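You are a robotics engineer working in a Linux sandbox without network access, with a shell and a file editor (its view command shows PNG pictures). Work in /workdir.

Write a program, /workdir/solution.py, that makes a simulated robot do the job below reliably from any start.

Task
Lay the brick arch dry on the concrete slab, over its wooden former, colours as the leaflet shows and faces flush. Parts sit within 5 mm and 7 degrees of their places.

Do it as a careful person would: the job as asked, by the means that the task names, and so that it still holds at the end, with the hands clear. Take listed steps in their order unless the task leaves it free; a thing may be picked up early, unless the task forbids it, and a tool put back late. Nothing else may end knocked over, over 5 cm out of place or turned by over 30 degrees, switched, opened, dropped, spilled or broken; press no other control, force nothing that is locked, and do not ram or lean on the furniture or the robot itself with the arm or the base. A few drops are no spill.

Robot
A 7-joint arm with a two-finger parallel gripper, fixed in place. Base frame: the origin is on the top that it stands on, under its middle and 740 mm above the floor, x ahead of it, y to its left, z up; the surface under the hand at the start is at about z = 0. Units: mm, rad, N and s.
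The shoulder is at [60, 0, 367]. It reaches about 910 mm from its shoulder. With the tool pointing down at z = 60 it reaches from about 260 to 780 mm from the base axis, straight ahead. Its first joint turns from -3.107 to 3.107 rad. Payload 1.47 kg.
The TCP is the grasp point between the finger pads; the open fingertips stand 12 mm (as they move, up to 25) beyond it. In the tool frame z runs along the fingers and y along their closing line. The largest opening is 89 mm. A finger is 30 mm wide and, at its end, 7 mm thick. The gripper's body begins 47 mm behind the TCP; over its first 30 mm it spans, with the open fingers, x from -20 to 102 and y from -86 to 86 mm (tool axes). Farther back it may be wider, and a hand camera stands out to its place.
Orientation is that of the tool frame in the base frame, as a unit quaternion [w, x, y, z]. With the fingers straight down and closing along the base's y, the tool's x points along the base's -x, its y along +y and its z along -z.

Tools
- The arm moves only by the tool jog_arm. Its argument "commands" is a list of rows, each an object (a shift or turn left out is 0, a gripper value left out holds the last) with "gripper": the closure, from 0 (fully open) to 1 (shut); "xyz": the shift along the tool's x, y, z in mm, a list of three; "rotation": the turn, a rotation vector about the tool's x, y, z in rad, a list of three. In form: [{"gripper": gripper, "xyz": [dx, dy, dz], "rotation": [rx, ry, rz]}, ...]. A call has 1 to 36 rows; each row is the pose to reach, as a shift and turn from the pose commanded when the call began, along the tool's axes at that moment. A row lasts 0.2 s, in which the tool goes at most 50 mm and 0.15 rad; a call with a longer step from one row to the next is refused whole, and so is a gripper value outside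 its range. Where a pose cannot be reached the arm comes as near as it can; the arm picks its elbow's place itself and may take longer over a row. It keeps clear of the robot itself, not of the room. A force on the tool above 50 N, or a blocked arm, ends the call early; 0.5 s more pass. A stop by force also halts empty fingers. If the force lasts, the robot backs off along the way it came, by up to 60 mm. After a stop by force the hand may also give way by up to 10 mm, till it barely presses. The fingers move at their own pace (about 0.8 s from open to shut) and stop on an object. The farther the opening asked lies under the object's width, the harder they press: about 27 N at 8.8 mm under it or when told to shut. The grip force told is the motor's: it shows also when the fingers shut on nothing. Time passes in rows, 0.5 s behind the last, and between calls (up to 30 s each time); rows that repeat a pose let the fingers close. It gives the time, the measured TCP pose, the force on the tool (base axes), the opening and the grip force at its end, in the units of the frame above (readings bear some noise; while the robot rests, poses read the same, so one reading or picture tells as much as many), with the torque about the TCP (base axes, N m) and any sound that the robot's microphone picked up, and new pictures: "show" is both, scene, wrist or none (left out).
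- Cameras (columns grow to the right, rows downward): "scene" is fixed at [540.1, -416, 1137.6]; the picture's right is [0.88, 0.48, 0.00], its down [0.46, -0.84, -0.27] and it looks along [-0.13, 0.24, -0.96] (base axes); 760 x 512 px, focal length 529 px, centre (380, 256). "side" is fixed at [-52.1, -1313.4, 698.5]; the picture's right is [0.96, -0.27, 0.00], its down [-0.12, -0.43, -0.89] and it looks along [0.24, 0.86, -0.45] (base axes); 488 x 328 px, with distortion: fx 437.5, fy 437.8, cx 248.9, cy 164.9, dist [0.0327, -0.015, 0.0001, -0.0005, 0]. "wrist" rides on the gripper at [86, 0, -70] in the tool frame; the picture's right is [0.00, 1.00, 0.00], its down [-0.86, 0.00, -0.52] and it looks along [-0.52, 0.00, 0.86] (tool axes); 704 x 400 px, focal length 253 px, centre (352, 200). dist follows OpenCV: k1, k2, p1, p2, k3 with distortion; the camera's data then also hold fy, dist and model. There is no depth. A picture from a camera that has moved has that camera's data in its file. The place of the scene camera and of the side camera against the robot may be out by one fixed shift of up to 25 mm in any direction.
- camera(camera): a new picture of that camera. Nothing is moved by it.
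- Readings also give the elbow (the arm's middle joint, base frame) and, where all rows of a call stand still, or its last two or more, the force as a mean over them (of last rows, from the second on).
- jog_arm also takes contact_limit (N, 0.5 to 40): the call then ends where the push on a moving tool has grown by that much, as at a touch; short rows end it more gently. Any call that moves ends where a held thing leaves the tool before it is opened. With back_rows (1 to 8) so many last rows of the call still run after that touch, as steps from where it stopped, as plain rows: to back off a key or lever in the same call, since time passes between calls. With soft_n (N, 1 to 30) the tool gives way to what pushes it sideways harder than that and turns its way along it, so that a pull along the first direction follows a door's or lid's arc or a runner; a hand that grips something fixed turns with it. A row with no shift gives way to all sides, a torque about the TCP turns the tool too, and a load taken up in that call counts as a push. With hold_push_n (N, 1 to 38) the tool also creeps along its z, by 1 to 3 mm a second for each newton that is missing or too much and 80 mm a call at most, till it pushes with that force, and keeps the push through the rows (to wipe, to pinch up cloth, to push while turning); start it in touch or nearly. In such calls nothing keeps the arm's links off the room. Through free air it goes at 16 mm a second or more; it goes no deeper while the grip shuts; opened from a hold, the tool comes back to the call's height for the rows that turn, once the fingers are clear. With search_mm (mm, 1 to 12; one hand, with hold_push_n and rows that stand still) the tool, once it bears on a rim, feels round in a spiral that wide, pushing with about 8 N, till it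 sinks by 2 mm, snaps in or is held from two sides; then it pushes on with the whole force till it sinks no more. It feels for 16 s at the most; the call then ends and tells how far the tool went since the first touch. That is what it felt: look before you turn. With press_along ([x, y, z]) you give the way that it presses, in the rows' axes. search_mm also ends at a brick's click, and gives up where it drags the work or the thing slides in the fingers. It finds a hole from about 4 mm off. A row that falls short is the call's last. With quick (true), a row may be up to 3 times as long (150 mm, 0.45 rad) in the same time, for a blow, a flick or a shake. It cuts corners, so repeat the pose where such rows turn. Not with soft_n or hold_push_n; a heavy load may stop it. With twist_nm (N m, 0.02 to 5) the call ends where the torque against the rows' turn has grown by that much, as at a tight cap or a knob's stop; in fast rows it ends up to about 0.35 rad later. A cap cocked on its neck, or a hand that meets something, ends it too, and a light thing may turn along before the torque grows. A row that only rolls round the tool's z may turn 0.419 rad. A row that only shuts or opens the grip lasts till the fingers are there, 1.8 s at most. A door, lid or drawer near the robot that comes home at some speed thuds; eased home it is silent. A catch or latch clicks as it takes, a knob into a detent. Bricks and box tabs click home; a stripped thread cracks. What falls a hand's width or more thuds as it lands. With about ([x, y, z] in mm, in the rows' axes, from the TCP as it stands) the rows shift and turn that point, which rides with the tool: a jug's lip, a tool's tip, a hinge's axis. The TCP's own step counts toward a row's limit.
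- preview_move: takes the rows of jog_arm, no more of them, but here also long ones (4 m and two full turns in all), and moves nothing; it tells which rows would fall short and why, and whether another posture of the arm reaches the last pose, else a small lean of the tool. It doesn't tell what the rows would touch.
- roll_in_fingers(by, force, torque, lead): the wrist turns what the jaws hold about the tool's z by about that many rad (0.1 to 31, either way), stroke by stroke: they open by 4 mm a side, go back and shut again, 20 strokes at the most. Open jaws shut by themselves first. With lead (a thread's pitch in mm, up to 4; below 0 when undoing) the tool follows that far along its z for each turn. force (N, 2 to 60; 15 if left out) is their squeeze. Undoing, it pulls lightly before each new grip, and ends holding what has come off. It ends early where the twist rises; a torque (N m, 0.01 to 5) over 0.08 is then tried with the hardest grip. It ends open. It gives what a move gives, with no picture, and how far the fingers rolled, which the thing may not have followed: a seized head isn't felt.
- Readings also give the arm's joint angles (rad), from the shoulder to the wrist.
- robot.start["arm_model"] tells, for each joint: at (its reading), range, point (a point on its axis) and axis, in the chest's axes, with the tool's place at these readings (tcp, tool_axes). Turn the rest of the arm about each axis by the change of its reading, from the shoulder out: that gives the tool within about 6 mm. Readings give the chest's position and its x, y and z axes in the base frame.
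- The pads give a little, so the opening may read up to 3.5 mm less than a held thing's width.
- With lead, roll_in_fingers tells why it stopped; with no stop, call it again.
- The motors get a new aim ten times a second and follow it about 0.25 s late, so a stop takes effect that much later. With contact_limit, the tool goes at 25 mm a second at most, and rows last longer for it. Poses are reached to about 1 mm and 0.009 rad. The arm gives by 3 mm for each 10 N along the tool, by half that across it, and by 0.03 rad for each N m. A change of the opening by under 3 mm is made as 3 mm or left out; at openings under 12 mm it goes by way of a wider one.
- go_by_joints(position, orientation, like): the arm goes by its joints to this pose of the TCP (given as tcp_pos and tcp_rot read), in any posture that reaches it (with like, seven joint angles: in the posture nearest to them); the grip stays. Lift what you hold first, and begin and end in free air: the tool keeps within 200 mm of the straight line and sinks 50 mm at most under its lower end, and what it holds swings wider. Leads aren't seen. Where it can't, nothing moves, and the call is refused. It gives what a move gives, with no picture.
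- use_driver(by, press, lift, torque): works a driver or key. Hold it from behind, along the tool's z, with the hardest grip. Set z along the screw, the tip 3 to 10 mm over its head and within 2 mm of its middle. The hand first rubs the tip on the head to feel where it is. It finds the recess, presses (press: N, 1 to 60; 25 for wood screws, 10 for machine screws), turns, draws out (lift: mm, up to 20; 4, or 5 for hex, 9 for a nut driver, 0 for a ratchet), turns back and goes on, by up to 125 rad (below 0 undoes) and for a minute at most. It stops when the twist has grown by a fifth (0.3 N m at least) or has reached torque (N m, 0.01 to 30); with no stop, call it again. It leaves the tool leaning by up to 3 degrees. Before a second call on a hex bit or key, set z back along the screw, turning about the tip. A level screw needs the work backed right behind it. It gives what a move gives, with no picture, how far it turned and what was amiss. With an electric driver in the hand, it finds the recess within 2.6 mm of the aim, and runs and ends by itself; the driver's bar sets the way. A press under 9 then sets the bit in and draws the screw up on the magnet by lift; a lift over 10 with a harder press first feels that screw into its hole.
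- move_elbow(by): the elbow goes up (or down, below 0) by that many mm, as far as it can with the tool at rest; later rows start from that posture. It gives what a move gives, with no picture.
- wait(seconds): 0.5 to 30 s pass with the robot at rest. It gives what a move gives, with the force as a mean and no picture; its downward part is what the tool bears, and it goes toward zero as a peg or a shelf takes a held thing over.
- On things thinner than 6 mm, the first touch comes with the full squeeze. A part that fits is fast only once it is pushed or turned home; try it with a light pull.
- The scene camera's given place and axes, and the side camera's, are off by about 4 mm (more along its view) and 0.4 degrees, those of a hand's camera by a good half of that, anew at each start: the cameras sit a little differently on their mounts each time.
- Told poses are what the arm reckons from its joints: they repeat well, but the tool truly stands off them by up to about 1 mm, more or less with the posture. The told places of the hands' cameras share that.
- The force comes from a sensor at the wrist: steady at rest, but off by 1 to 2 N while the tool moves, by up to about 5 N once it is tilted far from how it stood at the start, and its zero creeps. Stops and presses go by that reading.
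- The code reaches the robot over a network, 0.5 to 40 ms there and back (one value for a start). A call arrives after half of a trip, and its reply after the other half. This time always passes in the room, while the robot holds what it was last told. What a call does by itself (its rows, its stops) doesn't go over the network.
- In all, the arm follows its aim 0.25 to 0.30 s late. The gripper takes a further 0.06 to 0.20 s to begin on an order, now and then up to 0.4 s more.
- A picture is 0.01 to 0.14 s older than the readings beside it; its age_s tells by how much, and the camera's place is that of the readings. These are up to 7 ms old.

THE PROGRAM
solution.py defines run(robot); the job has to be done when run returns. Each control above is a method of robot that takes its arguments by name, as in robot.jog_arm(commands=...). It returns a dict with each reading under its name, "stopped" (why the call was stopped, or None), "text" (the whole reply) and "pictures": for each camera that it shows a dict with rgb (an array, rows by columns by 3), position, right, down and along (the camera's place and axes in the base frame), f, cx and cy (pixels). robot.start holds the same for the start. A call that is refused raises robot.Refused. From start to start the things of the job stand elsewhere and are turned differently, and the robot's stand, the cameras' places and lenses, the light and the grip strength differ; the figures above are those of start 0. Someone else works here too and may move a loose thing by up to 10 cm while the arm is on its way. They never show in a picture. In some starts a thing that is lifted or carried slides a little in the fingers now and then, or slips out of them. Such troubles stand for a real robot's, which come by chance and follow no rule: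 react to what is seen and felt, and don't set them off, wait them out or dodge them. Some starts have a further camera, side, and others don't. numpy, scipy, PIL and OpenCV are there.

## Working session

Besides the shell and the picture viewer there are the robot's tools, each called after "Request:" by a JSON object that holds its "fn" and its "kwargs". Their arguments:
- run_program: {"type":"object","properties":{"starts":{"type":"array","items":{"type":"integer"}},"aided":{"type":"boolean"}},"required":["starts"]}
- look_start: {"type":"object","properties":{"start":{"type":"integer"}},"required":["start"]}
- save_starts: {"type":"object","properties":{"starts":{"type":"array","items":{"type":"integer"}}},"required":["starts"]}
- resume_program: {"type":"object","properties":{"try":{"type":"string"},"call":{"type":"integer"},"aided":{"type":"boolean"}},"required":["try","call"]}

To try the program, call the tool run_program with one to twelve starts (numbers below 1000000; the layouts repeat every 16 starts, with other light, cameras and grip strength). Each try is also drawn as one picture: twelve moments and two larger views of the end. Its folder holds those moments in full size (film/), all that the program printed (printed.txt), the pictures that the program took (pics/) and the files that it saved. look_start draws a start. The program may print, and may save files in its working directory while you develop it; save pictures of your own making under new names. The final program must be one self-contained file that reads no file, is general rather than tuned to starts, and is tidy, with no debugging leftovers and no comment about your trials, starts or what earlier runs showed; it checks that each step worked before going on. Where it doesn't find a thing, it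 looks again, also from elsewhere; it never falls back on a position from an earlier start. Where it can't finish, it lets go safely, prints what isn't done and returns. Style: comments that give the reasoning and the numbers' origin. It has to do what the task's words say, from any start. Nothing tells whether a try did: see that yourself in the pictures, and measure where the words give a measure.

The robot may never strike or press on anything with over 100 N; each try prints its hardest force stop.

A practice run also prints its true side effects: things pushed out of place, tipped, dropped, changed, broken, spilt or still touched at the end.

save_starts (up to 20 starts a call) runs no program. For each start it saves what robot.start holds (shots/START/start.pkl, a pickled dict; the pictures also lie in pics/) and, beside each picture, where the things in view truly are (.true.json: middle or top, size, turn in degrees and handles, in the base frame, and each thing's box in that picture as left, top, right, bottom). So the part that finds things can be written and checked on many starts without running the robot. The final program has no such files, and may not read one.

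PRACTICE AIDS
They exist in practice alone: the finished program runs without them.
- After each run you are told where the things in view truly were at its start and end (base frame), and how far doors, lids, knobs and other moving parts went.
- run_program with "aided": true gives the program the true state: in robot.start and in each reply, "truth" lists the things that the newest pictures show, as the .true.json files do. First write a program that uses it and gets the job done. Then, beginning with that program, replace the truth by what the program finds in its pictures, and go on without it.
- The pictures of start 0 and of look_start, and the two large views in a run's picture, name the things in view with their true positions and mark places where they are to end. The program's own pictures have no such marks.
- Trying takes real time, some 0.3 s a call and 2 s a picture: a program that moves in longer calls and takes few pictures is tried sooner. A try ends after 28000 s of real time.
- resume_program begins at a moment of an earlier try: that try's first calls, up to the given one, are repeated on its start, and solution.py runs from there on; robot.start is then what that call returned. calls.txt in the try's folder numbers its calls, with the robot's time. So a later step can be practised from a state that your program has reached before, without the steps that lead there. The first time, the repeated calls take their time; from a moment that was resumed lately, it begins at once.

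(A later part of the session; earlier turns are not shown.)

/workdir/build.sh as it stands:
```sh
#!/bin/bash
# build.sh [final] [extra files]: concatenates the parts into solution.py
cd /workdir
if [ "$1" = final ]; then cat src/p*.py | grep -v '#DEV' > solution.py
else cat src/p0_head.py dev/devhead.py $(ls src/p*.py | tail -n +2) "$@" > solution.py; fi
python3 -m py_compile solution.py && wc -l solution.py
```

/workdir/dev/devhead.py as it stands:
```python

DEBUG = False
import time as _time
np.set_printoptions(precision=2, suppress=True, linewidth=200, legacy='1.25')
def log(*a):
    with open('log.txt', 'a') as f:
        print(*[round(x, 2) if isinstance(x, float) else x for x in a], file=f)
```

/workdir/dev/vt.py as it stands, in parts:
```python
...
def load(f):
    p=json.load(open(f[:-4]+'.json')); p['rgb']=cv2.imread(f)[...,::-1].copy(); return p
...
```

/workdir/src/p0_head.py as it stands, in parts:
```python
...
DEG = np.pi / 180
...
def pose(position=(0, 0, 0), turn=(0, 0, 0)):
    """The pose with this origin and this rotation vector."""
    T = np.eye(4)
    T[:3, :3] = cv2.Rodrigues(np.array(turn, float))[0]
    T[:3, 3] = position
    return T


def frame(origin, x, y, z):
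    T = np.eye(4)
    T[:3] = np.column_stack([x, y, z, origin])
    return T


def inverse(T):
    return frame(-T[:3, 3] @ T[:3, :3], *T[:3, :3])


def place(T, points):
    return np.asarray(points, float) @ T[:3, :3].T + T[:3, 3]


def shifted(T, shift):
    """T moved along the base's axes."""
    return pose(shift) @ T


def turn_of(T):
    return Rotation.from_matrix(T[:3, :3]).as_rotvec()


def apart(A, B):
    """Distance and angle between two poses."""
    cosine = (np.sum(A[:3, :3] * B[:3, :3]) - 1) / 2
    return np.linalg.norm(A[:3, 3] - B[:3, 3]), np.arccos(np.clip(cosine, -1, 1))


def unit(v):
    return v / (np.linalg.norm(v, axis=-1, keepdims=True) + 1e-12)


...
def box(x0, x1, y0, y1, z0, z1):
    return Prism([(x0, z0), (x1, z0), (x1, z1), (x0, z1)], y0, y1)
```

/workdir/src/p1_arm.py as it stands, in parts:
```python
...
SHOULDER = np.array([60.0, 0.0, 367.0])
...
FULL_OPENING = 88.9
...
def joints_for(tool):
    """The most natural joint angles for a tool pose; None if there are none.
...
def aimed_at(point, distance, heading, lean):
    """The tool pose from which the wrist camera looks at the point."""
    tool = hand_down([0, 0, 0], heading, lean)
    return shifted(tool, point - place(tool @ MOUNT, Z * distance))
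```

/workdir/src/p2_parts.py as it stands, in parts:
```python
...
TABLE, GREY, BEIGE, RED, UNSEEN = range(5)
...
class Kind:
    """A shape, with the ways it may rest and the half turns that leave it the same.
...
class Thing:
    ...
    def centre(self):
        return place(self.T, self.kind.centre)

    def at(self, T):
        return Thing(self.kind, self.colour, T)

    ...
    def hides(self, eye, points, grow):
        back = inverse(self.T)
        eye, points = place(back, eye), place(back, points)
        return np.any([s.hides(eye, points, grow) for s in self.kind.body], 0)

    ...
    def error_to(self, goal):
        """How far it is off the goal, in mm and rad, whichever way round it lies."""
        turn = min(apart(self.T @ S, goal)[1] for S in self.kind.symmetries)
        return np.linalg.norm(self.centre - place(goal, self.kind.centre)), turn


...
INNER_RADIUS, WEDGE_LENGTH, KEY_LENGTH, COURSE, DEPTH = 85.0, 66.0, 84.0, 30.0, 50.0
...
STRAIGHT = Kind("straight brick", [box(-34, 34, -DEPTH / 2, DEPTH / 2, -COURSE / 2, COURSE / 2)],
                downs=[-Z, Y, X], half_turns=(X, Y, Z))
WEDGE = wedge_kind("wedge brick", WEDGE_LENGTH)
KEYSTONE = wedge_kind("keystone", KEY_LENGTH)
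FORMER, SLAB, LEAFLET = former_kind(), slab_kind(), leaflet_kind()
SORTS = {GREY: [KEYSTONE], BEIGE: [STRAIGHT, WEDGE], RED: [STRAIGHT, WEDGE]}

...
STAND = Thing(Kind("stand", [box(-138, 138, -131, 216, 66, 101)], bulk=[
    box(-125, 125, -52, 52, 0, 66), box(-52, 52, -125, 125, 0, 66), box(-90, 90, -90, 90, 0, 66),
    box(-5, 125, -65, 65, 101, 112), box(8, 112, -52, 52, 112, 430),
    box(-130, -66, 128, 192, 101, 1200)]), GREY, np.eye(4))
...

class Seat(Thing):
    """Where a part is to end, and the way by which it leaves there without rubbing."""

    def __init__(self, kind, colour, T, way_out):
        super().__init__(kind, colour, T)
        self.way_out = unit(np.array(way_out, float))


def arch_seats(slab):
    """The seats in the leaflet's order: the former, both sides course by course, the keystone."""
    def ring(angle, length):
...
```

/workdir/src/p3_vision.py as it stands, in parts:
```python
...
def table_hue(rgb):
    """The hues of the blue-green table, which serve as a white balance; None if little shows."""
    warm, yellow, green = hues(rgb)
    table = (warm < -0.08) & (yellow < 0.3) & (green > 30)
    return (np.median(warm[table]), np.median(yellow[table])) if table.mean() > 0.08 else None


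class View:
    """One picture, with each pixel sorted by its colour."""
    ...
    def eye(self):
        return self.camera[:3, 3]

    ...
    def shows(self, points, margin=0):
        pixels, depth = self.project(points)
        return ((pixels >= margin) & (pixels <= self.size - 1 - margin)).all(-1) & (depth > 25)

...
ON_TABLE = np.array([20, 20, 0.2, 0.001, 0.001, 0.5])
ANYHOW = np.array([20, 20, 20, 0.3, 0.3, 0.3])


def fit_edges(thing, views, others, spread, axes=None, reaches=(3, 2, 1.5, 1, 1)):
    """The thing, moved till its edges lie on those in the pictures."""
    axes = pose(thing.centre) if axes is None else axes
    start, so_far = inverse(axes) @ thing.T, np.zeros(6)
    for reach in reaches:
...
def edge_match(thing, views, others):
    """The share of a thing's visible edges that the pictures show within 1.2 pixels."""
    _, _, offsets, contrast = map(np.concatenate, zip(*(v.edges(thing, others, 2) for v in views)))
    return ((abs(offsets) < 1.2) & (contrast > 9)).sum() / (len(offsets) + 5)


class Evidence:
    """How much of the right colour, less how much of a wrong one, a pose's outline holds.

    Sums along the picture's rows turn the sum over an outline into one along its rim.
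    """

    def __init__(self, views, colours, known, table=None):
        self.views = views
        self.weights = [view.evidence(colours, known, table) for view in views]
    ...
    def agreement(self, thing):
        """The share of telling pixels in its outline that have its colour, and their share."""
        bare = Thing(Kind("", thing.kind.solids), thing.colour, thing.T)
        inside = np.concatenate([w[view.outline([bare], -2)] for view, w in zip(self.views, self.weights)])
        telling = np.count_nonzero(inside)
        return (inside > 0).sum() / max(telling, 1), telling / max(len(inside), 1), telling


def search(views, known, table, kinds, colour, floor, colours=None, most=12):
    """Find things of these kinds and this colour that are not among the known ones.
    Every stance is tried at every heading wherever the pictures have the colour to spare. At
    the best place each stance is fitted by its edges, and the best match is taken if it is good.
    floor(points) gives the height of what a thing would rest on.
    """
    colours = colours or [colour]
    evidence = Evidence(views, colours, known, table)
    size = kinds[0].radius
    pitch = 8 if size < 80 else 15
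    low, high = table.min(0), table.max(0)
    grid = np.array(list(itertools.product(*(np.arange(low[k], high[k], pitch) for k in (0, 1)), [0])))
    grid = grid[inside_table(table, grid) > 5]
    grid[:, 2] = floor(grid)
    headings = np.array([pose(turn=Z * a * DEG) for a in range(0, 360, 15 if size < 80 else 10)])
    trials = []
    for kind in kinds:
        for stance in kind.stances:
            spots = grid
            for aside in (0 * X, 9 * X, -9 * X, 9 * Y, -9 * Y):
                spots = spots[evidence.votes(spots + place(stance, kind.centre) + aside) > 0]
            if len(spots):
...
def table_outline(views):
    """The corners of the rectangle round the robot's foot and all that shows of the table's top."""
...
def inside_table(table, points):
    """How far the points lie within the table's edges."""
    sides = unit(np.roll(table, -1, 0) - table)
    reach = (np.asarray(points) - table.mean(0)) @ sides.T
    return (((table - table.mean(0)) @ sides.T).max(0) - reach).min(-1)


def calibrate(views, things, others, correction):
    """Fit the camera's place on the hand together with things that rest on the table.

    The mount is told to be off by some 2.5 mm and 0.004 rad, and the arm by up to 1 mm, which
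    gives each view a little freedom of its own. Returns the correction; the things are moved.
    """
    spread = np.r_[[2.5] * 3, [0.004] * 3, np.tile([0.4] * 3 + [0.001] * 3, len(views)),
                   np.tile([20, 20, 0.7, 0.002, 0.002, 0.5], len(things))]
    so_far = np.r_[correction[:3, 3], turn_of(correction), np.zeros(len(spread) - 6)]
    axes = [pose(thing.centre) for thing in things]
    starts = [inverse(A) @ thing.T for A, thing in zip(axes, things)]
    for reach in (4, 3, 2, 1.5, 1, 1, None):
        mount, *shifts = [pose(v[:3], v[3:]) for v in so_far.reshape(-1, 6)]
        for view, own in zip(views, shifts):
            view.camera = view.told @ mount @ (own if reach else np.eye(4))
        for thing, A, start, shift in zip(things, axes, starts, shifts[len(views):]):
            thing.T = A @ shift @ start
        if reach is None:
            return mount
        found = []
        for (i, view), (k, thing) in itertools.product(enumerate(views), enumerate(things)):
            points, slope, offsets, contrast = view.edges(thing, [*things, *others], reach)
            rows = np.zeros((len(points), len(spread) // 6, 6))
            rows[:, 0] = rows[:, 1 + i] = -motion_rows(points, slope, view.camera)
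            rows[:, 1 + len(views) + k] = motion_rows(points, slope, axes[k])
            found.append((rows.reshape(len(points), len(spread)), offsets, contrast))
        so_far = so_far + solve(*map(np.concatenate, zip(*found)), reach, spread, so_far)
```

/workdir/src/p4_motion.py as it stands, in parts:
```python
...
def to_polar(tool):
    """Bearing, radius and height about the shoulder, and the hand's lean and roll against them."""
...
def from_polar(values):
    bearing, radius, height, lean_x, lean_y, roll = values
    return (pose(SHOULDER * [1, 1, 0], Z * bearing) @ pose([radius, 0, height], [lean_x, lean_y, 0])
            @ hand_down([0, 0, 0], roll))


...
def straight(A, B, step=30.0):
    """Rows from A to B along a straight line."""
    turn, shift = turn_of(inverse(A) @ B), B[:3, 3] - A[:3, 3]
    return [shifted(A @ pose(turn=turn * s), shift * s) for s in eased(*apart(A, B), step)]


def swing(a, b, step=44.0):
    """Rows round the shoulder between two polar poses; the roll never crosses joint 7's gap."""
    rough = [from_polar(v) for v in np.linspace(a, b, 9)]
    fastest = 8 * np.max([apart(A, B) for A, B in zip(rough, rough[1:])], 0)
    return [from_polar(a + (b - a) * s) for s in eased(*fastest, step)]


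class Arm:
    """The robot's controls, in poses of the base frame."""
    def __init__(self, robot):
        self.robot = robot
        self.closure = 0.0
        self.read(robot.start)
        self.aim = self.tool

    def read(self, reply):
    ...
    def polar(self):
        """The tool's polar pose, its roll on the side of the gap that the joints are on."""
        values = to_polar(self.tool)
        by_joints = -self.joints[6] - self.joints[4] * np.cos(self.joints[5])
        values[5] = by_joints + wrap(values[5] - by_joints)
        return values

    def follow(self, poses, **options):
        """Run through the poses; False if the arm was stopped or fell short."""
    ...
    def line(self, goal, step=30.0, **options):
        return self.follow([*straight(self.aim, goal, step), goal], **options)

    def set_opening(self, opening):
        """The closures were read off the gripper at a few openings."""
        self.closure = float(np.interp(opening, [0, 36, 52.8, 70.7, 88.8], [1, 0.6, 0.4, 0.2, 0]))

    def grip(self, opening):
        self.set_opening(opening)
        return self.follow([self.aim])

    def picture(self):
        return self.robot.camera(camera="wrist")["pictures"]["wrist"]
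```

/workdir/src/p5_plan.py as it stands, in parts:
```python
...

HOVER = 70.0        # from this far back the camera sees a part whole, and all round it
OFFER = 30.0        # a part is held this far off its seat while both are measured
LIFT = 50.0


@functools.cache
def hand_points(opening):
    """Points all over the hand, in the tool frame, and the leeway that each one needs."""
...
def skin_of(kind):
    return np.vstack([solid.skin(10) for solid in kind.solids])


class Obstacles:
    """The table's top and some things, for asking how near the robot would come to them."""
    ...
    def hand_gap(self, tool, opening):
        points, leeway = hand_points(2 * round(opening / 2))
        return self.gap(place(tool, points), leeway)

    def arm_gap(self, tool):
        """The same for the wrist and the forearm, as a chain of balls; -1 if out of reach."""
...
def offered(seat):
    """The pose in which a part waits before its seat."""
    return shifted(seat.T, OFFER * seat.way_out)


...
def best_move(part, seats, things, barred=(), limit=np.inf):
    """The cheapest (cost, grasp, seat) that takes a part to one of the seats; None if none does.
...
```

```bash
cd /workdir && python3 - <<'EOF'
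s=open('src/p5_plan.py').read()
s=s.replace("HOVER = 70.0 ","HOVER = 80.0 ")
s+='''

def resting_places(part, things, table, stances):
    """Seats on roomy spots of the table where the arm works at ease, at eight headings each."""
    grid = table_grid(table, 25, 75) + 25 * Z
    radius = np.linalg.norm((grid - SHOULDER)[:, :2], axis=1)
    room = np.min([t.distance(grid) - 30 * (t.kind in (SLAB, LEAFLET) or t is STAND)
                   for t in things if t is not part], 0) - part.kind.radius
    merit = (np.minimum(room, 70) - 0.3 * (abs(radius - 470) - 90).clip(0)
             - 0.02 * np.linalg.norm(grid - part.centre, axis=1))
    merit[(room < 12) | (radius < 270) | (radius > 680)] = -np.inf
    seats = []
    for _ in range(4):
        if merit.max() > -np.inf:
            spot = grid[merit.argmax()]
            merit[np.linalg.norm(grid - spot, axis=1) < 110] = -np.inf
            bearing = np.arctan2(spot[1], spot[0] - SHOULDER[0])
            turns = np.arange(0, 180 if part.kind is STRAIGHT else 360, 45) * DEG
            seats += [Seat(part.kind, part.colour, pose(spot * [1, 1, 0], Z * (bearing + a)) @ T, Z)
                      for a in turns for T in stances]
    return seats


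def move_aside(part, things, table, barred, seat=None):
    """A move to a free spot on the table; given a seat, to a spot from which it can go on there."""
    stances = part.kind.stances
    if seat:
        stances = [T for T in stances if abs(T[2, 1]) < 0.1
                   and max((T @ S)[2, :3] @ seat.T[2, :3] for S in part.kind.symmetries) > 0.6]
    places = resting_places(part, things, table, stances)
    rest = [thing for thing in things if thing is not part]
    for _ in range(min(len(places), 8)):
        move = best_move(part, places, things, barred)
        if not move or not seat or best_move(part.at(move[2].T), [seat], rest, limit=EASY):
            return move
        places = [place for place in places if part.at(place.T).error_to(move[2].T)[0] > 1
                  or part.at(place.T).error_to(move[2].T)[1] > 0.1]
    return None


def raised(values, height):
    """A polar pose at that height at least, drawn in or out till the arm reaches it."""
    for pull in range(0, 300, 30):
        trial = np.array(values)
        trial[1:3] = values[1] + pull * np.sign(450 - values[1]), max(values[2], height)
        if joints_for(from_polar(trial)) is not None:
            break
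    return trial


def route(start, goal, opening, load, things):
    """Rows from a polar pose up and across to above the goal; None if there is no way.

    The lowest way is taken that keeps 15 mm from all known things and passes above any brick,
    known or not, that rests on the table.
    """
    obstacles = Obstacles(things)
    carried = np.zeros((0, 3)) if load is None else place(load.T, skin_of(load.kind))
    points, leeway = hand_points(2 * round(opening / 2))
    points, leeway = np.vstack([points, carried]), np.r_[leeway, np.zeros(len(carried))]

    def clear(rows, gap, floor):
        return all(place(T, points)[:, 2].min() > floor and obstacles.gap(place(T, points), leeway) > gap
                   and obstacles.arm_gap(T) > 0 for T in rows)

    for height in range(100, 500, 30):
        up, over = raised(start, height), raised(to_polar(goal), height)
        legs = [(from_polar(start), from_polar(up)), (goal, from_polar(over))]
        if (clear(swing(up, over, 25), 15, KEY_LENGTH + 10)
                and all(clear([T for T in straight(A, B, 20) if apart(A, T)[0] > 15], 1, 0)
                        for A, B in legs)):
            return straight(*legs[0], 40) + swing(up, over)
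    return None
'''
s=s.replace("LIFT = 50.0\n","LIFT = 50.0\nEASY = 2.6          # the cost up to which a move is made without looking for a better way\n")
open('src/p5_plan.py','w').write(s)

s=open('src/p3_vision.py').read()
s=s.replace('''    low, high = table.min(0), table.max(0)
    grid = np.array(list(itertools.product(*(np.arange(low[k], high[k], pitch) for k in (0, 1)), [0])))
    grid = grid[inside_table(table, grid) > 5]
''','''    grid = table_grid(table, pitch, 5)
''')
s=s.replace('''def calibrate(''','''def table_grid(table, pitch, margin):
    x, y = (np.arange(table[:, k].min(), table[:, k].max(), pitch) for k in (0, 1))
    grid = np.array(np.meshgrid(x, y, [0.0])).reshape(3, -1).T
    return grid[inside_table(table, grid) > margin]


def wall_behind(table):
    """Posts stand along the long edge by the robot's foot: all beyond it counts as a wall."""
    sides = np.roll(table, -1, 0) - table
    outward = unit(np.roll(sides, 1, 0))
    distance = (outward * table).sum(1)
    rear = min(np.argsort(np.linalg.norm(sides, axis=1))[2:], key=distance.__getitem__)
    axes = frame(outward[rear] * distance[rear], outward[rear], np.cross(Z, outward[rear]), Z)
    return Thing(Kind("wall", [box(-15, 900, -1500, 1500, 0, 1500)]), GREY, axes)


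def calibrate(''')
open('src/p3_vision.py','w').write(s)
EOF
cat > src/p6_site.py <<'EOF'


# ---------------------------------------------------------------------------------------------
# Knowing where everything is
# ---------------------------------------------------------------------------------------------

class Trouble(Exception):
    """The job cannot go on."""


class Site:
    """What is known of the table and of all on it, kept up to date from the wrist camera."""

    def __init__(self, arm):
        self.arm = arm
        scene = arm.robot.start["pictures"]["scene"]
        self.balance = table_hue(scene["rgb"])
        if self.balance is None:
            raise Trouble("the table is not to be seen")
        self.table = table_outline([View(scene, self.balance)])
        self.wall = wall_behind(self.table)
        self.correction = np.eye(4)
        self.fixtures = [STAND]
        self.slab = None
        self.parts = []
        self.seats = arch_seats(np.eye(4))
        self.held = None        # its pose is in the tool frame

    @property
    def visible(self):
        return self.fixtures + self.parts + ([self.in_hand] if self.held else [])

    @property
    def obstacles(self):
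        return [self.wall] + self.fixtures + self.parts

    @property
    def in_hand(self):
        return self.held.at(self.arm.tool @ self.held.T)

    def floor(self, points):
        """The height of the table or the slab under the points."""
        if self.slab is None:
            return np.zeros(len(points))
        local = place(inverse(self.slab.T), points)
        return self.slab.T[2, 3] * (abs(local[:, :2]) < self.slab.kind.corners.max(0)[:2]).all(1)

    def settled(self, thing):
        """The thing set flat on its floor; None if it leans or lies on something else."""
        flat = thing.settled(self.floor(thing.centre[None])[0])
        distance, angle = thing.error_to(flat.T)
        upright = min(abs(flat.T[2, 1]), 1 - abs(flat.T[2, 1])) < 0.01
        return flat if distance < 3 and angle < 0.07 and upright else None

    def missing(self):
        """One seat for each part that is known neither on the table nor in the hand."""
        seats = list(self.seats)
        for part in self.parts + [self.held] * bool(self.held):
            seats = [s for s in seats if s is not next((t for t in seats if t.suits(part)), None)]
        return seats

    def look(self):
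        return View(self.arm.picture(), self.balance, self.correction, self.arm.opening)

    def go_over(self, goal):
        """Move the hand to somewhere above the goal; False if there is no way."""
        rows = route(self.arm.polar(), goal, max(self.arm.opening, self.arm.wanted), self.held,
                     self.obstacles)
        return rows is not None and self.arm.follow(rows)

    def go_to(self, goal):
        return self.go_over(goal) and (apart(self.arm.aim, goal)[0] < 1 or self.arm.line(goal, 40))

    def pictures_from(self, poses):
        """Pictures from those of the poses that are in reach and well clear of everything."""
        obstacles = Obstacles(self.obstacles)
        return [self.arm.picture() for T in poses
                if min(obstacles.hand_gap(T, FULL_OPENING), obstacles.arm_gap(T)) > 25
                and self.go_to(T) and self.arm.follow([T])]

    def views_of(self, pictures):
        return [View(p, self.balance, self.correction, self.arm.opening) for p in pictures]

    def tour(self, offset=0.0):
        """Pictures of the whole table: a near ring looking inward, a far ring looking down."""
        poses = []
        for radius, lean in ((270, 0.15), (610, 0.5)):
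            ring = [aimed_at(place(pose(SHOULDER * [1, 1, 0], Z * b), X * radius), 480, b, lean)
                    for b in np.arange(120, -121, -5) * DEG + offset]
            ring = [T for T in ring if self.wall.distance(T[:3, 3]) > 150
                    and inside_table(self.table, T[:3, 3]) > -30]
            picks = np.linspace(0, len(ring) - 1, len(ring) // 6 + 2).round().astype(int)
            poses = poses[::-1] + [ring[k] for k in picks if ring]
        return self.pictures_from(poses)

    def round_about(self, point, height=310):
        """Pictures of one spot from ahead and from both sides, from above the leaflet's top."""
        bearing = np.arctan2(point[1], point[0] - SHOULDER[0])
        poses = []
        for heading, lean in ((1.5, 0.1), (1.5, 0.8), (0, 0.5), (-1.5, 0.8), (-1.5, 0.1)):
            trials = (aimed_at(point, d, bearing + heading, lean) for d in range(200, 700, 10))
            poses.append(next(T for T in trials if T[2, 3] > height))
        return self.pictures_from(poses)

    def survey(self):
        """Find the slab, fit the camera's mount to it, then find the leaflet and the parts."""
        self.arm.line(shifted(self.arm.aim, Z * max(370 - self.arm.aim[2, 3], 0)))
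        pictures = []
        for offset in (0, 12 * DEG, -12 * DEG):
            pictures += self.tour(offset)
            hues_seen = [hue for hue in (table_hue(p["rgb"]) for p in pictures) if hue]
            self.balance = np.median(hues_seen or [self.balance], 0)
            views = self.views_of(pictures)
            self.table = table_outline(views)
            self.wall = wall_behind(self.table)
            slab = search(views, [STAND], self.table, [SLAB], GREY, self.floor, most=1)
            if slab:
                break
        else:
            raise Trouble("the slab was not found")
        slab = slab[0].settled()
        views += self.views_of(self.round_about(slab.centre))
        self.correction = calibrate(views, [slab], [STAND], self.correction)
        self.fixtures += [slab, *self.find_leaflet(views, slab)]
        self.slab, self.seats = slab, arch_seats(slab.T)
        log('slab', slab.T[:3, 3], turn_of(slab.T), 'mount', self.correction[:3, 3], turn_of(self.correction) * 1000, len(self.fixtures), len(views))  #DEV
        self.find_parts(views)

    def find_leaflet(self, views, slab):
        found = search(views, [STAND, slab], self.table, [LEAFLET], GREY, self.floor,
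                       [GREY, BEIGE, RED], most=1)
        if not found:
            raise Trouble("the leaflet was not found")
        # Its outline says little about its place along the table, so that is tried by steps.
        trials = [fit_edges(found[0].at(found[0].T @ pose(Y * shift)), views, [slab], ON_TABLE,
                            reaches=(3, 2)) for shift in range(-30, 31, 10)]
        return [max(trials, key=lambda trial: edge_match(trial, views, [slab]))]

    def find_parts(self, views):
        """Search the pictures for the parts that are missing."""
        if any(seat.kind is FORMER for seat in self.missing()):
            self.parts += search(views, self.visible, self.table, [FORMER], BEIGE, self.floor, most=1)
        for colour, kinds in SORTS.items():
            count = sum(seat.colour == colour and seat.kind in kinds for seat in self.missing())
            if count:
                self.parts += search(views, self.visible, self.table, kinds, colour, self.floor,
                                     most=count)
        log('found', len(self.parts), 'missing', *map(str, self.missing()))  #DEV

    def refit(self, part, views):
        """The part as the pictures show it near its known pose; None if they do not."""
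        flat = self.settled(part)
        others = [thing for thing in self.visible if thing is not part]
        fitted = fit_edges(flat or part, views, others, NEAR_FLAT if flat else ANYHOW,
                           reaches=(5, 3, 2, 1.5, 1))
        match = edge_match(fitted, views, others)
        share = Evidence(views, [part.colour], others_before(fitted, others, views[0])).agreement(fitted)[0]
        log('  refit', str(part), fitted.centre, 'moved', fitted.centre - part.centre, fitted.error_to(part.T)[1] / DEG, 'match', match, share, bool(flat))  #DEV
        return fitted if match > 0.6 and share > 0.85 else None

    def review(self, view):
        """Forget the parts that a picture shows to be gone."""
        for part in list(self.parts):
            if view.shows(part.centre, -20):
                others = others_before(part, self.visible, view)
                share, _, pixels = Evidence([view], [part.colour], others).agreement(part)
                if pixels > 150 and share < 0.7:
                    log('  gone', str(part), part.centre, share, pixels)  #DEV
                    self.parts.remove(part)

    def recover(self, near):
        """Look for missing parts round a spot, and failing that all over the table."""
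        self.arm.set_opening(FULL_OPENING)
        for pictures in (lambda: self.round_about(near * [1, 1, 0]), self.tour):
            if self.missing():
                views = self.views_of(pictures())
                for view in views:
                    self.review(view)
                self.find_parts(views)

    def drift(self, view):
        """The small shift by which this picture shows the slab off its known pose."""
        formed = self.filling(self.seats[0])
        guide = Thing(SLAB_WITH_FORMER if formed else SLAB, GREY, self.slab.T)
        others = [thing for thing in self.visible if thing not in (formed, self.slab)]
        fitted = fit_edges(guide, [view], others, DRIFT, reaches=(2.5, 1.5, 1, 1))
        log('  drift', place(inverse(guide.T), fitted.T[:3, 3]), turn_of(inverse(guide.T) @ fitted.T) * 1000, edge_match(fitted, [view], others))  #DEV
        return fitted.T @ inverse(guide.T)

    def filling(self, seat):
        """The part that sits well in this seat, if any."""
        for part in self.parts:
            if seat.suits(part) and (np.array(part.error_to(seat.T)) < GOOD_FIT).all():
                return part
        return None

    def feel_held(self, view):
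        """Measure how the held part sits in the fingers; False if it is not to be made out."""
        part = self.held.at(view.tool @ self.held.T)
        axes = view.tool @ pose(self.held.centre)
        fitted = fit_edges(part, [view], [], IN_FINGERS, axes, reaches=(6, 4, 2, 1.5, 1))
        match = edge_match(fitted, [view], [])
        if match < 0.75:
            trials = [part.at(axes @ pose([x, 0, z], Y * turn) @ inverse(axes) @ part.T)
                      for x in (-6, 0, 6) for z in (-5, 0, 5, 10, 15) for turn in (-0.24, -0.12, 0, 0.12, 0.24)]
            trials = [fit_edges(t, [view], [], IN_FINGERS, axes, reaches=(6, 4, 2)) for t in trials]
            fitted = max(trials, key=lambda trial: edge_match(trial, [view], []))
            fitted = fit_edges(fitted, [view], [], IN_FINGERS, axes, reaches=(2, 1.5, 1))
            match = edge_match(fitted, [view], [])
        held = self.held.at(inverse(view.tool) @ fitted.T)
        log('  held', held.centre - self.held.centre, turn_of(held.T @ inverse(self.held.T)) / DEG, 'match', match)  #DEV
        if match > 0.5:
            self.held = held
        return match > 0.5
EOF
cat > src/p7_work.py <<'EOF'


# ---------------------------------------------------------------------------------------------
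# Building
# ---------------------------------------------------------------------------------------------

class Mason:
    def __init__(self, arm, site):
        self.arm, self.site = arm, site
        self.barred = set()     # grasps that have just failed

    def laid(self):
        """For each seat, the part that sits well in it and on well laid ones; else None."""
        parts = []
        for k, seat in enumerate(self.site.seats):
            below = parts[-2:] if seat.kind is KEYSTONE else parts[max(k - 2, 0):][:1]
            parts.append(self.site.filling(seat) if all(below) else None)
        return parts

    def build(self):
        for _ in range(60):
            laid = self.laid()
            if all(laid):
                return
            seat = self.site.seats[laid.index(None)]
            part, (cost, grasp, end) = self.choose(seat, laid)
            log('MOVE', laid.index(None), str(part), part.centre, '->', end.centre, 'cost', cost, 'w', grasp.width, 'lean', np.arccos(-(part.T @ grasp.T)[2, 2]) / DEG, np.arccos(-(end.T @ grasp.T)[2, 2]) / DEG, 'real', _time.time() % 10000)  #DEV
            if self.pick(part, grasp):
                self.put(end, grasp)
            if self.site.missing():
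                self.site.recover(self.arm.tool[:3, 3])
        raise Trouble("too many attempts have failed")

    def choose(self, seat, laid):
        site = self.site
        things = site.obstacles
        spare = [part for part in site.parts if part not in laid]
        suited = [part for part in spare if seat.suits(part)]
        best = None
        for part in suited:
            move = best_move(part, [seat], things, self.barred, best[1][0] if best else np.inf)
            best = (part, move) if move else best
        if best and best[1][0] < EASY:
            return best
        for part in suited:
            move = move_aside(part, things, site.table, self.barred, seat)
            if move and (not best or move[0] < best[1][0]):
                return part, move
        if best:
            return best
        raise Trouble(f"there is no way to bring a {seat}")

    def pick(self, part, grasp):
        arm, site = self.arm, self.site
        arm.set_opening(grasp.opening)
        if not site.go_to(part.T @ grasp.T @ pose(-Z * HOVER)):
            self.barred.add(grasp)
            return False
        view = site.look()
        seen = site.refit(part, [view])
        if seen is None:
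            site.parts.remove(part)
            return False
        part.T = seen.T
        site.review(view)
        tool = part.T @ grasp.T
        arm.line(tool @ pose(-Z * (HOVER - 20)))
        if not arm.line(tool, contact_limit=10):
            arm.line(tool @ pose(-Z * HOVER))
            self.barred.add(grasp)
            return False
        arm.grip(grasp.width - 14)
        site.parts.remove(part)
        if abs(arm.opening + 1.5 - grasp.width) > 4:
            arm.grip(grasp.opening)
            arm.line(tool @ pose(-Z * HOVER))
            return False
        site.held = part.at(inverse(arm.tool) @ part.T)
        arm.line(shifted(tool, Z * LIFT), 20)
        self.barred.clear()
        return True

    def put(self, seat, grasp):
        arm, site = self.arm, self.site
        on_arch = site.floor(seat.centre[None])[0] > 0
        site.go_over(offered(seat) @ inverse(site.held.T))
        drift = np.eye(4)
        for gap in (OFFER, 6):
            view = site.look()
            site.feel_held(view)
            drift = site.drift(view) if on_arch else drift
            arm.line(shifted(drift @ seat.T, gap * seat.way_out) @ inverse(site.held.T), contact_limit=8)
        view = site.look()
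        site.feel_held(view)
        drift = site.drift(view) if on_arch else drift
        for gap in (3, 1.5, 0.5, 0):
            arm.line(shifted(drift @ seat.T, gap * seat.way_out) @ inverse(site.held.T), 1, contact_limit=5)
            log('  at', place(inverse(drift @ site.slab.T), site.in_hand.centre) - place(inverse(site.slab.T), seat.centre), site.in_hand.error_to(drift @ seat.T)[1] / DEG)  #DEV
        part, site.held = site.in_hand, None
        site.parts.append(part)
        arm.grip(grasp.width + 14)
        arm.line(arm.aim @ pose(-Z * HOVER), 20)
        view = site.look()
        drift = site.drift(view) if on_arch else drift
        seen = site.refit(part, [view])
        if seen:
            part.T = inverse(drift) @ seen.T
            log('  LAID', place(inverse(site.slab.T), part.centre) - place(inverse(site.slab.T), seat.centre), part.error_to(seat.T)[1] / DEG)  #DEV
        site.review(view)


def run(robot):
    arm = Arm(robot)
    site = Site(arm)
    log('start', _time.time() % 10000)  #DEV
    site.survey()
    import pickle; pickle.dump((site.table, [([STRAIGHT, WEDGE, KEYSTONE, FORMER, SLAB, LEAFLET].index(k.kind), k.colour, k.T) for k in site.visible[1:]]), open('world.pkl', 'wb'))  #DEV
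    try:
        Mason(arm, site).build()
    except Trouble as why:
        print("Not done:", why)
    log('end', _time.time() % 10000)  #DEV
EOF
python3 - <<'EOF'
s=open('/workdir/src/p2_parts.py').read()
s=s.replace('''        self.way_out = unit(np.array(way_out, float))
''','''        self.way_out = unit(np.array(way_out, float))

    def suits(self, part):
        return part.kind is self.kind and part.colour == self.colour
''')
s=s.replace('''SORTS = {GREY: [KEYSTONE], BEIGE: [STRAIGHT, WEDGE], RED: [STRAIGHT, WEDGE]}''','''SLAB_WITH_FORMER = Kind("slab", SLAB.solids + FORMER.solids, bulk=SLAB.body[1:], lines=SLAB.lines)
SORTS = {RED: [STRAIGHT, WEDGE], BEIGE: [STRAIGHT, WEDGE], GREY: [KEYSTONE]}''')
s=s.replace('''class Seat(Thing):''','''# The task allows 5 mm and 7 degrees; the rest is left for the camera's error.
GOOD_FIT = np.array([3.8, 5.5 * DEG])


class Seat(Thing):''')
open('/workdir/src/p2_parts.py','w').write(s)
s=open('/workdir/src/p3_vision.py').read()
s=s.replace('''ANYHOW = np.array([20, 20, 20, 0.3, 0.3, 0.3])
''','''ANYHOW = np.array([20, 20, 20, 0.3, 0.3, 0.3])
# Seen from nearby, where the arm's own millimetre shows: a part on the table, and the slab.
NEAR_FLAT = np.array([20, 20, 0.3, 0.003, 0.003, 0.5])
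DRIFT = np.array([0.7, 0.7, 0.4, 0.0007, 0.0007, 0.002])
# In the tool's axes: a part between the pads can only slide along them and turn on them.
IN_FINGERS = np.array([10, 1, 10, 0.01, 0.3, 0.01])
''')
s=s.replace('''class Evidence:''','''def others_before(thing, others, view):
    """Those of the other things that hide some of this one."""
    points = place(thing.T, skin_of(thing.kind)[::3])
    return [other for other in others if other.T is not thing.T and other.kind is not SLAB
            and other.hides(view.eye, points, -1.5).any()]


class Evidence:''')
open('/workdir/src/p3_vision.py','w').write(s)
s=open('/workdir/src/p4_motion.py').read()
s=s.replace("        self.closure = 0.0\n","        self.set_opening(FULL_OPENING)\n").replace('''        self.closure = float(''','''        self.wanted = opening
        self.closure = float(''')
open('/workdir/src/p4_motion.py','w').write(s)
EOF
./build.sh
```

```text
1476 solution.py
```

Request:
{"fn": "run_program", "kwargs": {"starts": [0]}}

```text
start 0: the program ran to its end; ended at 287 s after 128 calls; force stops 0; side effects: none; picture: runs/007_start0/film.png
truly, at the start (base frame, mm): wooden former middle [22.0, -223.0, 87.0], turned 28.0 degrees; red straight brick middle [421.0, -181.0, 15.0], turned 173.0 degrees; red straight brick middle [549.0, -134.0, 15.0], turned -86.0 degrees; beige straight brick middle [252.0, -405.0, 15.0], turned -64.0 degrees; beige straight brick middle [625.0, -41.0, 15.0], turned 117.0 degrees; red straight brick middle [145.0, -539.0, 15.0], turned 143.0 degrees; red straight brick middle [689.0, 100.0, 15.0], turned 25.0 degrees; beige wedge brick middle [286.0, -284.0, 20.0], turned 14.0 degrees; beige wedge brick middle [585.0, 115.0, 20.0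], turned 42.0 degrees; red wedge brick middle [171.0, -319.0, 20.0], turned 50.0 degrees; red wedge brick middle [644.0, 210.0, 20.0], turned 34.0 degrees; beige wedge brick middle [-45.0, -370.0, 33.0], turned -78.0 degrees; beige wedge brick middle [586.0, 306.0, 33.0], turned 108.0 degrees; red wedge brick middle [339.0, 93.0, 33.0], turned 160.0 degrees; red wedge brick middle [408.0, 173.0, 33.0], turned -48.0 degrees; grey keystone middle [512.0, 153.0, 42.0], turned 148.0 degrees
truly, at the end (base frame, mm): wooden former middle [354.0, -58.0, 112.0], turned -135.0 degrees; red straight brick middle [388.0, -211.0, 25.0], turned 177.0 degrees; red straight brick middle [549.0, -134.0, 15.0], turned -86.0 degrees; beige straight brick middle [252.0, -405.0, 15.0], turned -64.0 degrees; beige straight brick middle [625.0, -41.0, 15.0], turned 117.0 degrees; red straight brick middle [145.0, -539.0, 15.0], turned 143.0 degrees; red straight brick middle [530.0, -48.0, 25.0], turned 49.0 degrees; beige wedge brick middle [286.0, -284.0, 20.0], turned 14.0 degrees; beige wedge brick middle [585.0, 115.0, 20.0], turned 42.0 degrees; red wedge brick middle [171.0, -319.0, 20.0], turned 50.0 degrees; red wedge brick middle [644.0, 210.0, 20.0], turned 34.0 degrees; beige wedge brick middle [-45.0, -370.0, 33.0], turned -78.0 degrees; beige wedge brick middle [586.0, 306.0, 33.0], turned 108.0 degrees; red wedge brick middle [339.0, 93.0, 33.0], turned 160.0 degrees; red wedge brick middle [408.0, 173.0, 33.0], turned -48.0 degrees; grey keystone middle [512.0, 153.0, 42.0], turned 148.0 degrees
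Not done: too many attempts have failed
```

```bash
cd /workdir; grep -n -m1 MOVE runs/007_start0/log.txt; grep -v "^    jog" runs/007_start0/log.txt | head -3;  awk '/MOVE/{f=1} f' runs/007_start0/log.txt | head -75 | cut -c1-190
```

```text
40:MOVE 0 wooden former [  21.54 -224.23  103.45] -> [364.23 -68.54 124.59] cost 0.24 w 44.0 lean 20.01 20.02 real 134.95
start 63.11
slab [364.24 -68.61  21.59] [-0.   -0.   -2.36] mount [0.29 0.28 2.97] [2.68 1.04 3.15] 3 16
found 16 missing
MOVE 0 wooden former [  21.54 -224.23  103.45] -> [364.23 -68.54 124.59] cost 0.24 w 44.0 lean 20.01 20.02 real 134.95
    jog 111.1 17 [  -5.6 -238.2  231.7] err [-0.3   0.02  0.16] 3.01 F [-0.1 -0.1  0.2] w 62.7 
  refit wooden former [  22.16 -222.8   103.55] moved [0.62 1.43 0.1 ] 0.46 match 0.69 1.0 True
    jog 112.3 3 [   1.6 -232.8  213. ] err [-0.33  0.61  0.03] 5.1 F [-0.3 -0.1  0.5] w 62.7 
    jog 115.5 5 [  19.7 -223.7  156.6] err [-0.12  0.26  0.11] 5.1 F [-0.3  0.1  0.3] w 62.7 
    jog 116.7 1 [  19.7 -223.8  156.6] err [-0.12  0.16  0.11] 5.1 F [ 0.4 -0.5  0.8] w 44.0 
    jog 118.2 5 [  19.6 -223.5  206.5] err [-0.22  0.46  0.01] 5.1 F [ 0.   0.  -3.1] w 44.0 
    jog 126.0 36 [ 346.7 -105.5  279.9] err [-0.07  0.42 -0.1 ] 1.83 F [-0.3 -0.7 -4.3] w 44.0 
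    jog 128.2 8 [366.2 -67.5 280.2] err [-0.22 -0.91  0.2 ] 3.83 F [-0.3 -0.5 -4.3] w 44.0 
  held [-0.    0.42 -0.3 ] [ 0.16 -0.48 -0.01] match 0.54
  drift [0. 0. 0.] [0. 0. 0.] 0.0
    jog 133.7 5 [365.5 -66.9 207.5] err [-0.17 -0.33  0.22] 9.73 F [-0.2  0.  -4.3] w 44.0 
  held [ 0.02 -0.02  0.02] [ 0.02 -0.03  0.  ] match 0.54
  drift [ 0.   -0.41  0.02] [-0.    0.    0.16] 0.52
    jog 137.3 3 [365.2 -66.4 183.6] err [-0.14 -0.14  0.27] 0.0 F [-0.1 -0.1 -4.3] w 44.0 
  held [0.16 0.06 0.17] [-0.05  0.19  0.  ] match 0.5
  drift [ 0.   -0.57  0.07] [-0.    0.01  0.25] 0.62
    jog 141.2 6 [365.  -66.7 180.6] err [-0.22 -0.56  0.22] 0.0 F [-0.1 -0.1 -4.3] w 44.0 
  at [0.64 0.05 3.15] 0.0
    jog 142.6 4 [365.8 -66.3 179.4] err [ 0.58 -0.16  0.52] 0.0 F [ 0.   0.  -4.3] w 44.0 
  at [-0.21  0.33  1.95] 0.0
    jog 143.7 3 [365.6 -66.3 178.8] err [ 0.38 -0.16  0.92] 0.0 F [ 0.   0.  -3.1] w 44.0 
  at [-0.03  0.27  1.36] 0.0
    jog 144.7 2 [365.8 -66.2 178.7] err [ 0.58 -0.06  1.32] 0.0 F [ 0.   0.6 -1.3] w 44.0 
  at [-0.24  0.36  1.26] 0.0
    jog 145.6 1 [365.4 -66.2 178. ] err [ 0.18 -0.06  0.62] 0.0 F [-0.1 -0.5 -0.6] w 58.4 
    jog 147.8 8 [384.1 -46.5 252.9] err [0.24 0.21 0.19] 0.0 F [-0.5  0.2 -1.2] w 58.4 
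  drift [ 0.24 -0.19  0.5 ] [ 0.02 -0.01  0.52] 0.76
  refit wooden former [363.85 -68.58 125.09] moved [-0.39 -0.36 -0.83] 0.0 match 0.61 1.0 True
  LAID [ 0.05 -0.05 -0.  ] 0.04
MOVE 1 red straight brick [690.28  98.37  15.36] -> [ 279.11 -153.6    36.63] cost 1.29 w 50.0 lean 20.01 19.98 real 184.14
    jog 160.4 36 [637.1  68.  138.6] err [0.23 0.24 0.37] 5.44 F [-0.2  0.2  0.1] w 68.5 
    jog 162.4 7 [653.9  80.2 130.9] err [ 0.37 -0.75  0.9 ] 6.01 F [-0.5 -0.1  0.5] w 68.5 
    jog 163.3 2 [654.1  80.9 106.4] err [ 0.57 -0.05 -0.16] 2.43 F [-0.4  0.   0.2] w 68.5 
  refit red straight brick [690.14  99.27  14.93] moved [-0.13  0.9  -0.44] 0.24 match 0.95 1.0 True
    jog 164.6 3 [660.   84.5  88.1] err [ 0.32 -0.21  0.74] 6.57 F [-0.2  0.1  0. ] w 68.5 
    jog 167.7 5 [679.1  93.4  31.6] err [ 0.93 -0.14  0.64] 6.57 F [-0.5 -0.2 -0.3] w 68.5 
    jog 168.9 1 [678.8  93.7  31.6] err [0.63 0.16 0.64] 2.5 F [-1.6  0.4  0.7] w 49.9 
    jog 170.4 5 [678.3  93.3  81.6] err [ 0.13 -0.24  0.64] 2.45 F [-0.4 -0.1 -1.7] w 49.9 
  held [-0.9   0.22 -0.45] [-0.06  0.55 -0.08] match 0.71
  drift [0. 0. 0.] [0. 0. 0.] 0.0
    jog 181.9 27 [494.8 -23.4  83.4] err [231.11 146.02   2.22] 191.58 F [ 1.   0.2 -0.1] w 49.9 stopped in row 13: the force on the tool changed by as much as was asked; the commanded pose 
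  held [-0.02 -0.17  0.03] [ 0.2  -0.17  0.01] match 0.78
  drift [-0.76 -0.74  0.13] [-0.03  0.05  2.13] 0.55
    jog 183.2 15 [493.5 -24.8  85.6] err [224.76 138.82  27.22] 196.27 F [1.4 0.4 0.1] w 49.9 stopped in row 3: the force on the tool changed by as much as was asked; the commanded pose now 
  held [-0.02 -0.01  0.06] [0.11 0.03 0.05] match 0.82
  drift [-0.4  -0.77  0.11] [0.   0.02 2.38] 0.51
    jog 189.9 36 [492.3 -25.   86.4] err [2.9  2.33 1.35] 9.69 F [-0.2 -0.1 -1.7] w 49.9 stopped in row 30: the force on the tool changed by as much as was asked; the commanded pose now lies
  at [-253.99   63.1    33.41] 11.41
    jog 195.0 36 [492.5 -24.8  86.9] err [4.31 2.75 1.1 ] 4.05 F [ 1.3  0.4 -0.3] w 49.9 stopped in row 23: the force on the tool changed by as much as was asked; the commanded pose now lies
  at [-254.36   63.05   33.96] 11.13
    jog 200.6 36 [492.  -24.7  86.7] err [3.59 2.63 0.42] 6.91 F [ 1.1  1.5 -0.4] w 49.9 stopped in row 25: the force on the tool changed by as much as was asked; the commanded pose now lies
  at [-253.99   62.57   33.69] 11.09
    jog 205.2 36 [492.2 -24.5  86.5] err [4.3  2.75 0.43] 8.2 F [1.7 0.8 0.5] w 49.9 stopped in row 20: the force on the tool changed by as much as was asked; the commanded pose now lies on 
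  at [-254.32   62.64   33.54] 11.28
    jog 206.3 1 [492.5 -24.6  86.8] err [ 0.3 -0.1  0.3] 8.35 F [1.9 1.2 1.3] w 64.3 
    jog 208.5 8 [470.3 -39.4 161.3] err [-0.3  -0.34 -0.84] 11.48 F [ 0.  -0.3 -0.2] w 64.3 
  drift [ 0.33 -1.26  0.66] [ 0.41 -0.06 -1.61] 0.98
  refit red straight brick [502.05 -17.53  70.59] moved [-0.9  -0.49  0.36] 8.03 match 0.19 0.12 False
  gone red straight brick [502.95 -17.04  70.23] 0.13 6115
    jog 216.7 36 [484.7  41.4 309.3] err [-2.14 -1.21 -0.17] 9.68 F [-0.2 -0.1 -0.5] w 88.3 
    jog 220.3 15 [486.3  68.4 319.1] err [-2.34 -1.31  0.31] 7.66 F [-0.1 -0.7 -0.5] w 88.3 
    jog 221.0 1 [486.3  68.4 319.1] err [-2.34 -1.31  0.31] 7.66 F [ 0.  -0.6 -0.5] w 88.3 
    jog 223.8 11 [ 449.5 -160.   313.8] err [-0.78 -1.52 -1.3 ] 7.07 F [-0.1 -0.9 -0.5] w 88.3 
    jog 224.6 1 [ 449.7 -159.6  313.9] err [-0.58 -1.12 -1.2 ] 6.35 F [-0.2 -0.6 -0.4] w 88.3 
    jog 229.4 21 [445.9 -38.8 316.3] err [-1.39 -1.61 -0.43] 9.93 F [-0.9  0.6  0.5] w 88.3 
    jog 230.1 1 [446.  -38.8 316.3] err [-1.29 -1.61 -0.43] 11.02 F [-0.8  0.9  0.6] w 88.3 
    jog 234.9 21 [470.8  80.6 314.9] err [-2.51 -0.71 -0.2 ] 17.05 F [-1.2  1.1  0.6] w 88.3 
    jog 235.7 1 [470.7  80.4 314.9] err [-2.61 -0.91 -0.2 ] 16.2 F [-1.4  0.9  0.1] w 88.3 
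    jog 238.5 11 [ 467.  -151.5  317.5] err [-0.54 -1.5  -1.29] 13.29 F [-0.6  0.5 -0.3] w 88.3 
    jog 239.2 1 [ 467.4 -151.1  317.6] err [-0.14 -1.1  -1.19] 11.8 F [-0.4  0.2 -0.4] w 88.3 
found 16 missing
MOVE 1 red straight brick [ 421.22 -182.53   15.34] -> [ 279.11 -153.6    36.63] cost 1.29 w 50.0 lean 20.0 19.98 real 245.59
    jog 246.9 19 [ 463.2 -187.9  128.3] err [ 1.67 -0.2  -1.7 ] 12.3 F [ 0.1 -0.8 -0.9] w 68.5 
    jog 247.9 2 [ 462.5 -188.1  105.2] err [ 0.97 -0.4  -1.34] 9.35 F [-0.1 -0.6 -1. ] w 68.5 
```

```bash
cd /workdir && grep -v "^    jog" runs/007_start0/log.txt | awk '/MOVE 1/{n++} n>=2' | cut -c1-150 | sed -n '1,22p'; tail -2 runs/007_start0/log.txt | cut -c1-150; ls -la --time-style=full-iso runs/006_start*/log.txt runs/006_start*/pics/000_scene.png | awk '{print $7,$9}'
```

```text
MOVE 1 red straight brick [ 421.22 -182.53   15.34] -> [ 279.11 -153.6    36.63] cost 1.29 w 50.0 lean 20.0 19.98 real 245.59
  refit red straight brick [ 420.13 -182.08   14.96] moved [-1.09  0.44 -0.37] 0.13 match 0.95 1.0 True
  held [-1.07  0.56  0.34] [0.53 0.3  0.14] match 0.73
  drift [-1.65 -1.38 -1.01] [-0.63  0.05  0.95] 0.63
  held [-0.08  0.15  0.26] [-0.44  0.09 -0.12] match 0.79
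  drift [-1.12 -1.57 -0.63] [ 0.18 -0.24  0.84] 0.71
  held [ 0.11  0.08 -0.14] [-0.22  0.12 -0.23] match 0.75
  drift [-0.96 -1.26 -0.45] [ 0.38 -0.31 -1.5 ] 0.67
  at [-54.71  86.91  28.6 ] 34.27
  at [-54.36  86.75  28.3 ] 33.36
  at [-54.75  87.11  28.85] 32.67
  at [-54.68  86.95  28.83] 32.06
  drift [-0.7  -0.93 -0.35] [ 0.15 -0.13 -0.99] 0.51
  refit red straight brick [ 390.75 -171.7    54.26] moved [ 11.88   3.2  -10.83] 16.76 match 0.27 0.04 False
  gone red wedge brick [408.77 171.22  36.12] 0.0 2998
  gone red wedge brick [339.17  91.55  36.19] 0.62 6252
  gone red straight brick [ 378.87 -174.91   65.09] 0.1 6139
found 13 missing red straight brick red wedge brick red wedge brick
found 13 missing red straight brick red wedge brick red wedge brick
MOVE 1 red straight brick [ 144.53 -539.86   15.28] -> [ 279.11 -153.6    36.63] cost 1.3 w 50.0 lean 20.0 19.98 real 287.66
found 13 missing red straight brick red wedge brick red wedge brick
found 13 missing red straight brick red wedge brick red wedge brick
found 13 missing red straight brick red wedge brick red wedge brick
end 917.39
10:13:16.355013038 runs/006_start0/log.txt
00:00:00.000000000 runs/006_start0/pics/000_scene.png
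10:13:13.651012939 runs/006_start13/log.txt
00:00:00.000000000 runs/006_start13/pics/000_scene.png
10:13:12.563012900 runs/006_start4/log.txt
00:00:00.000000000 runs/006_start4/pics/000_scene.png
10:13:17.611013084 runs/006_start8/log.txt
00:00:00.000000000 runs/006_start8/pics/000_scene.png
```

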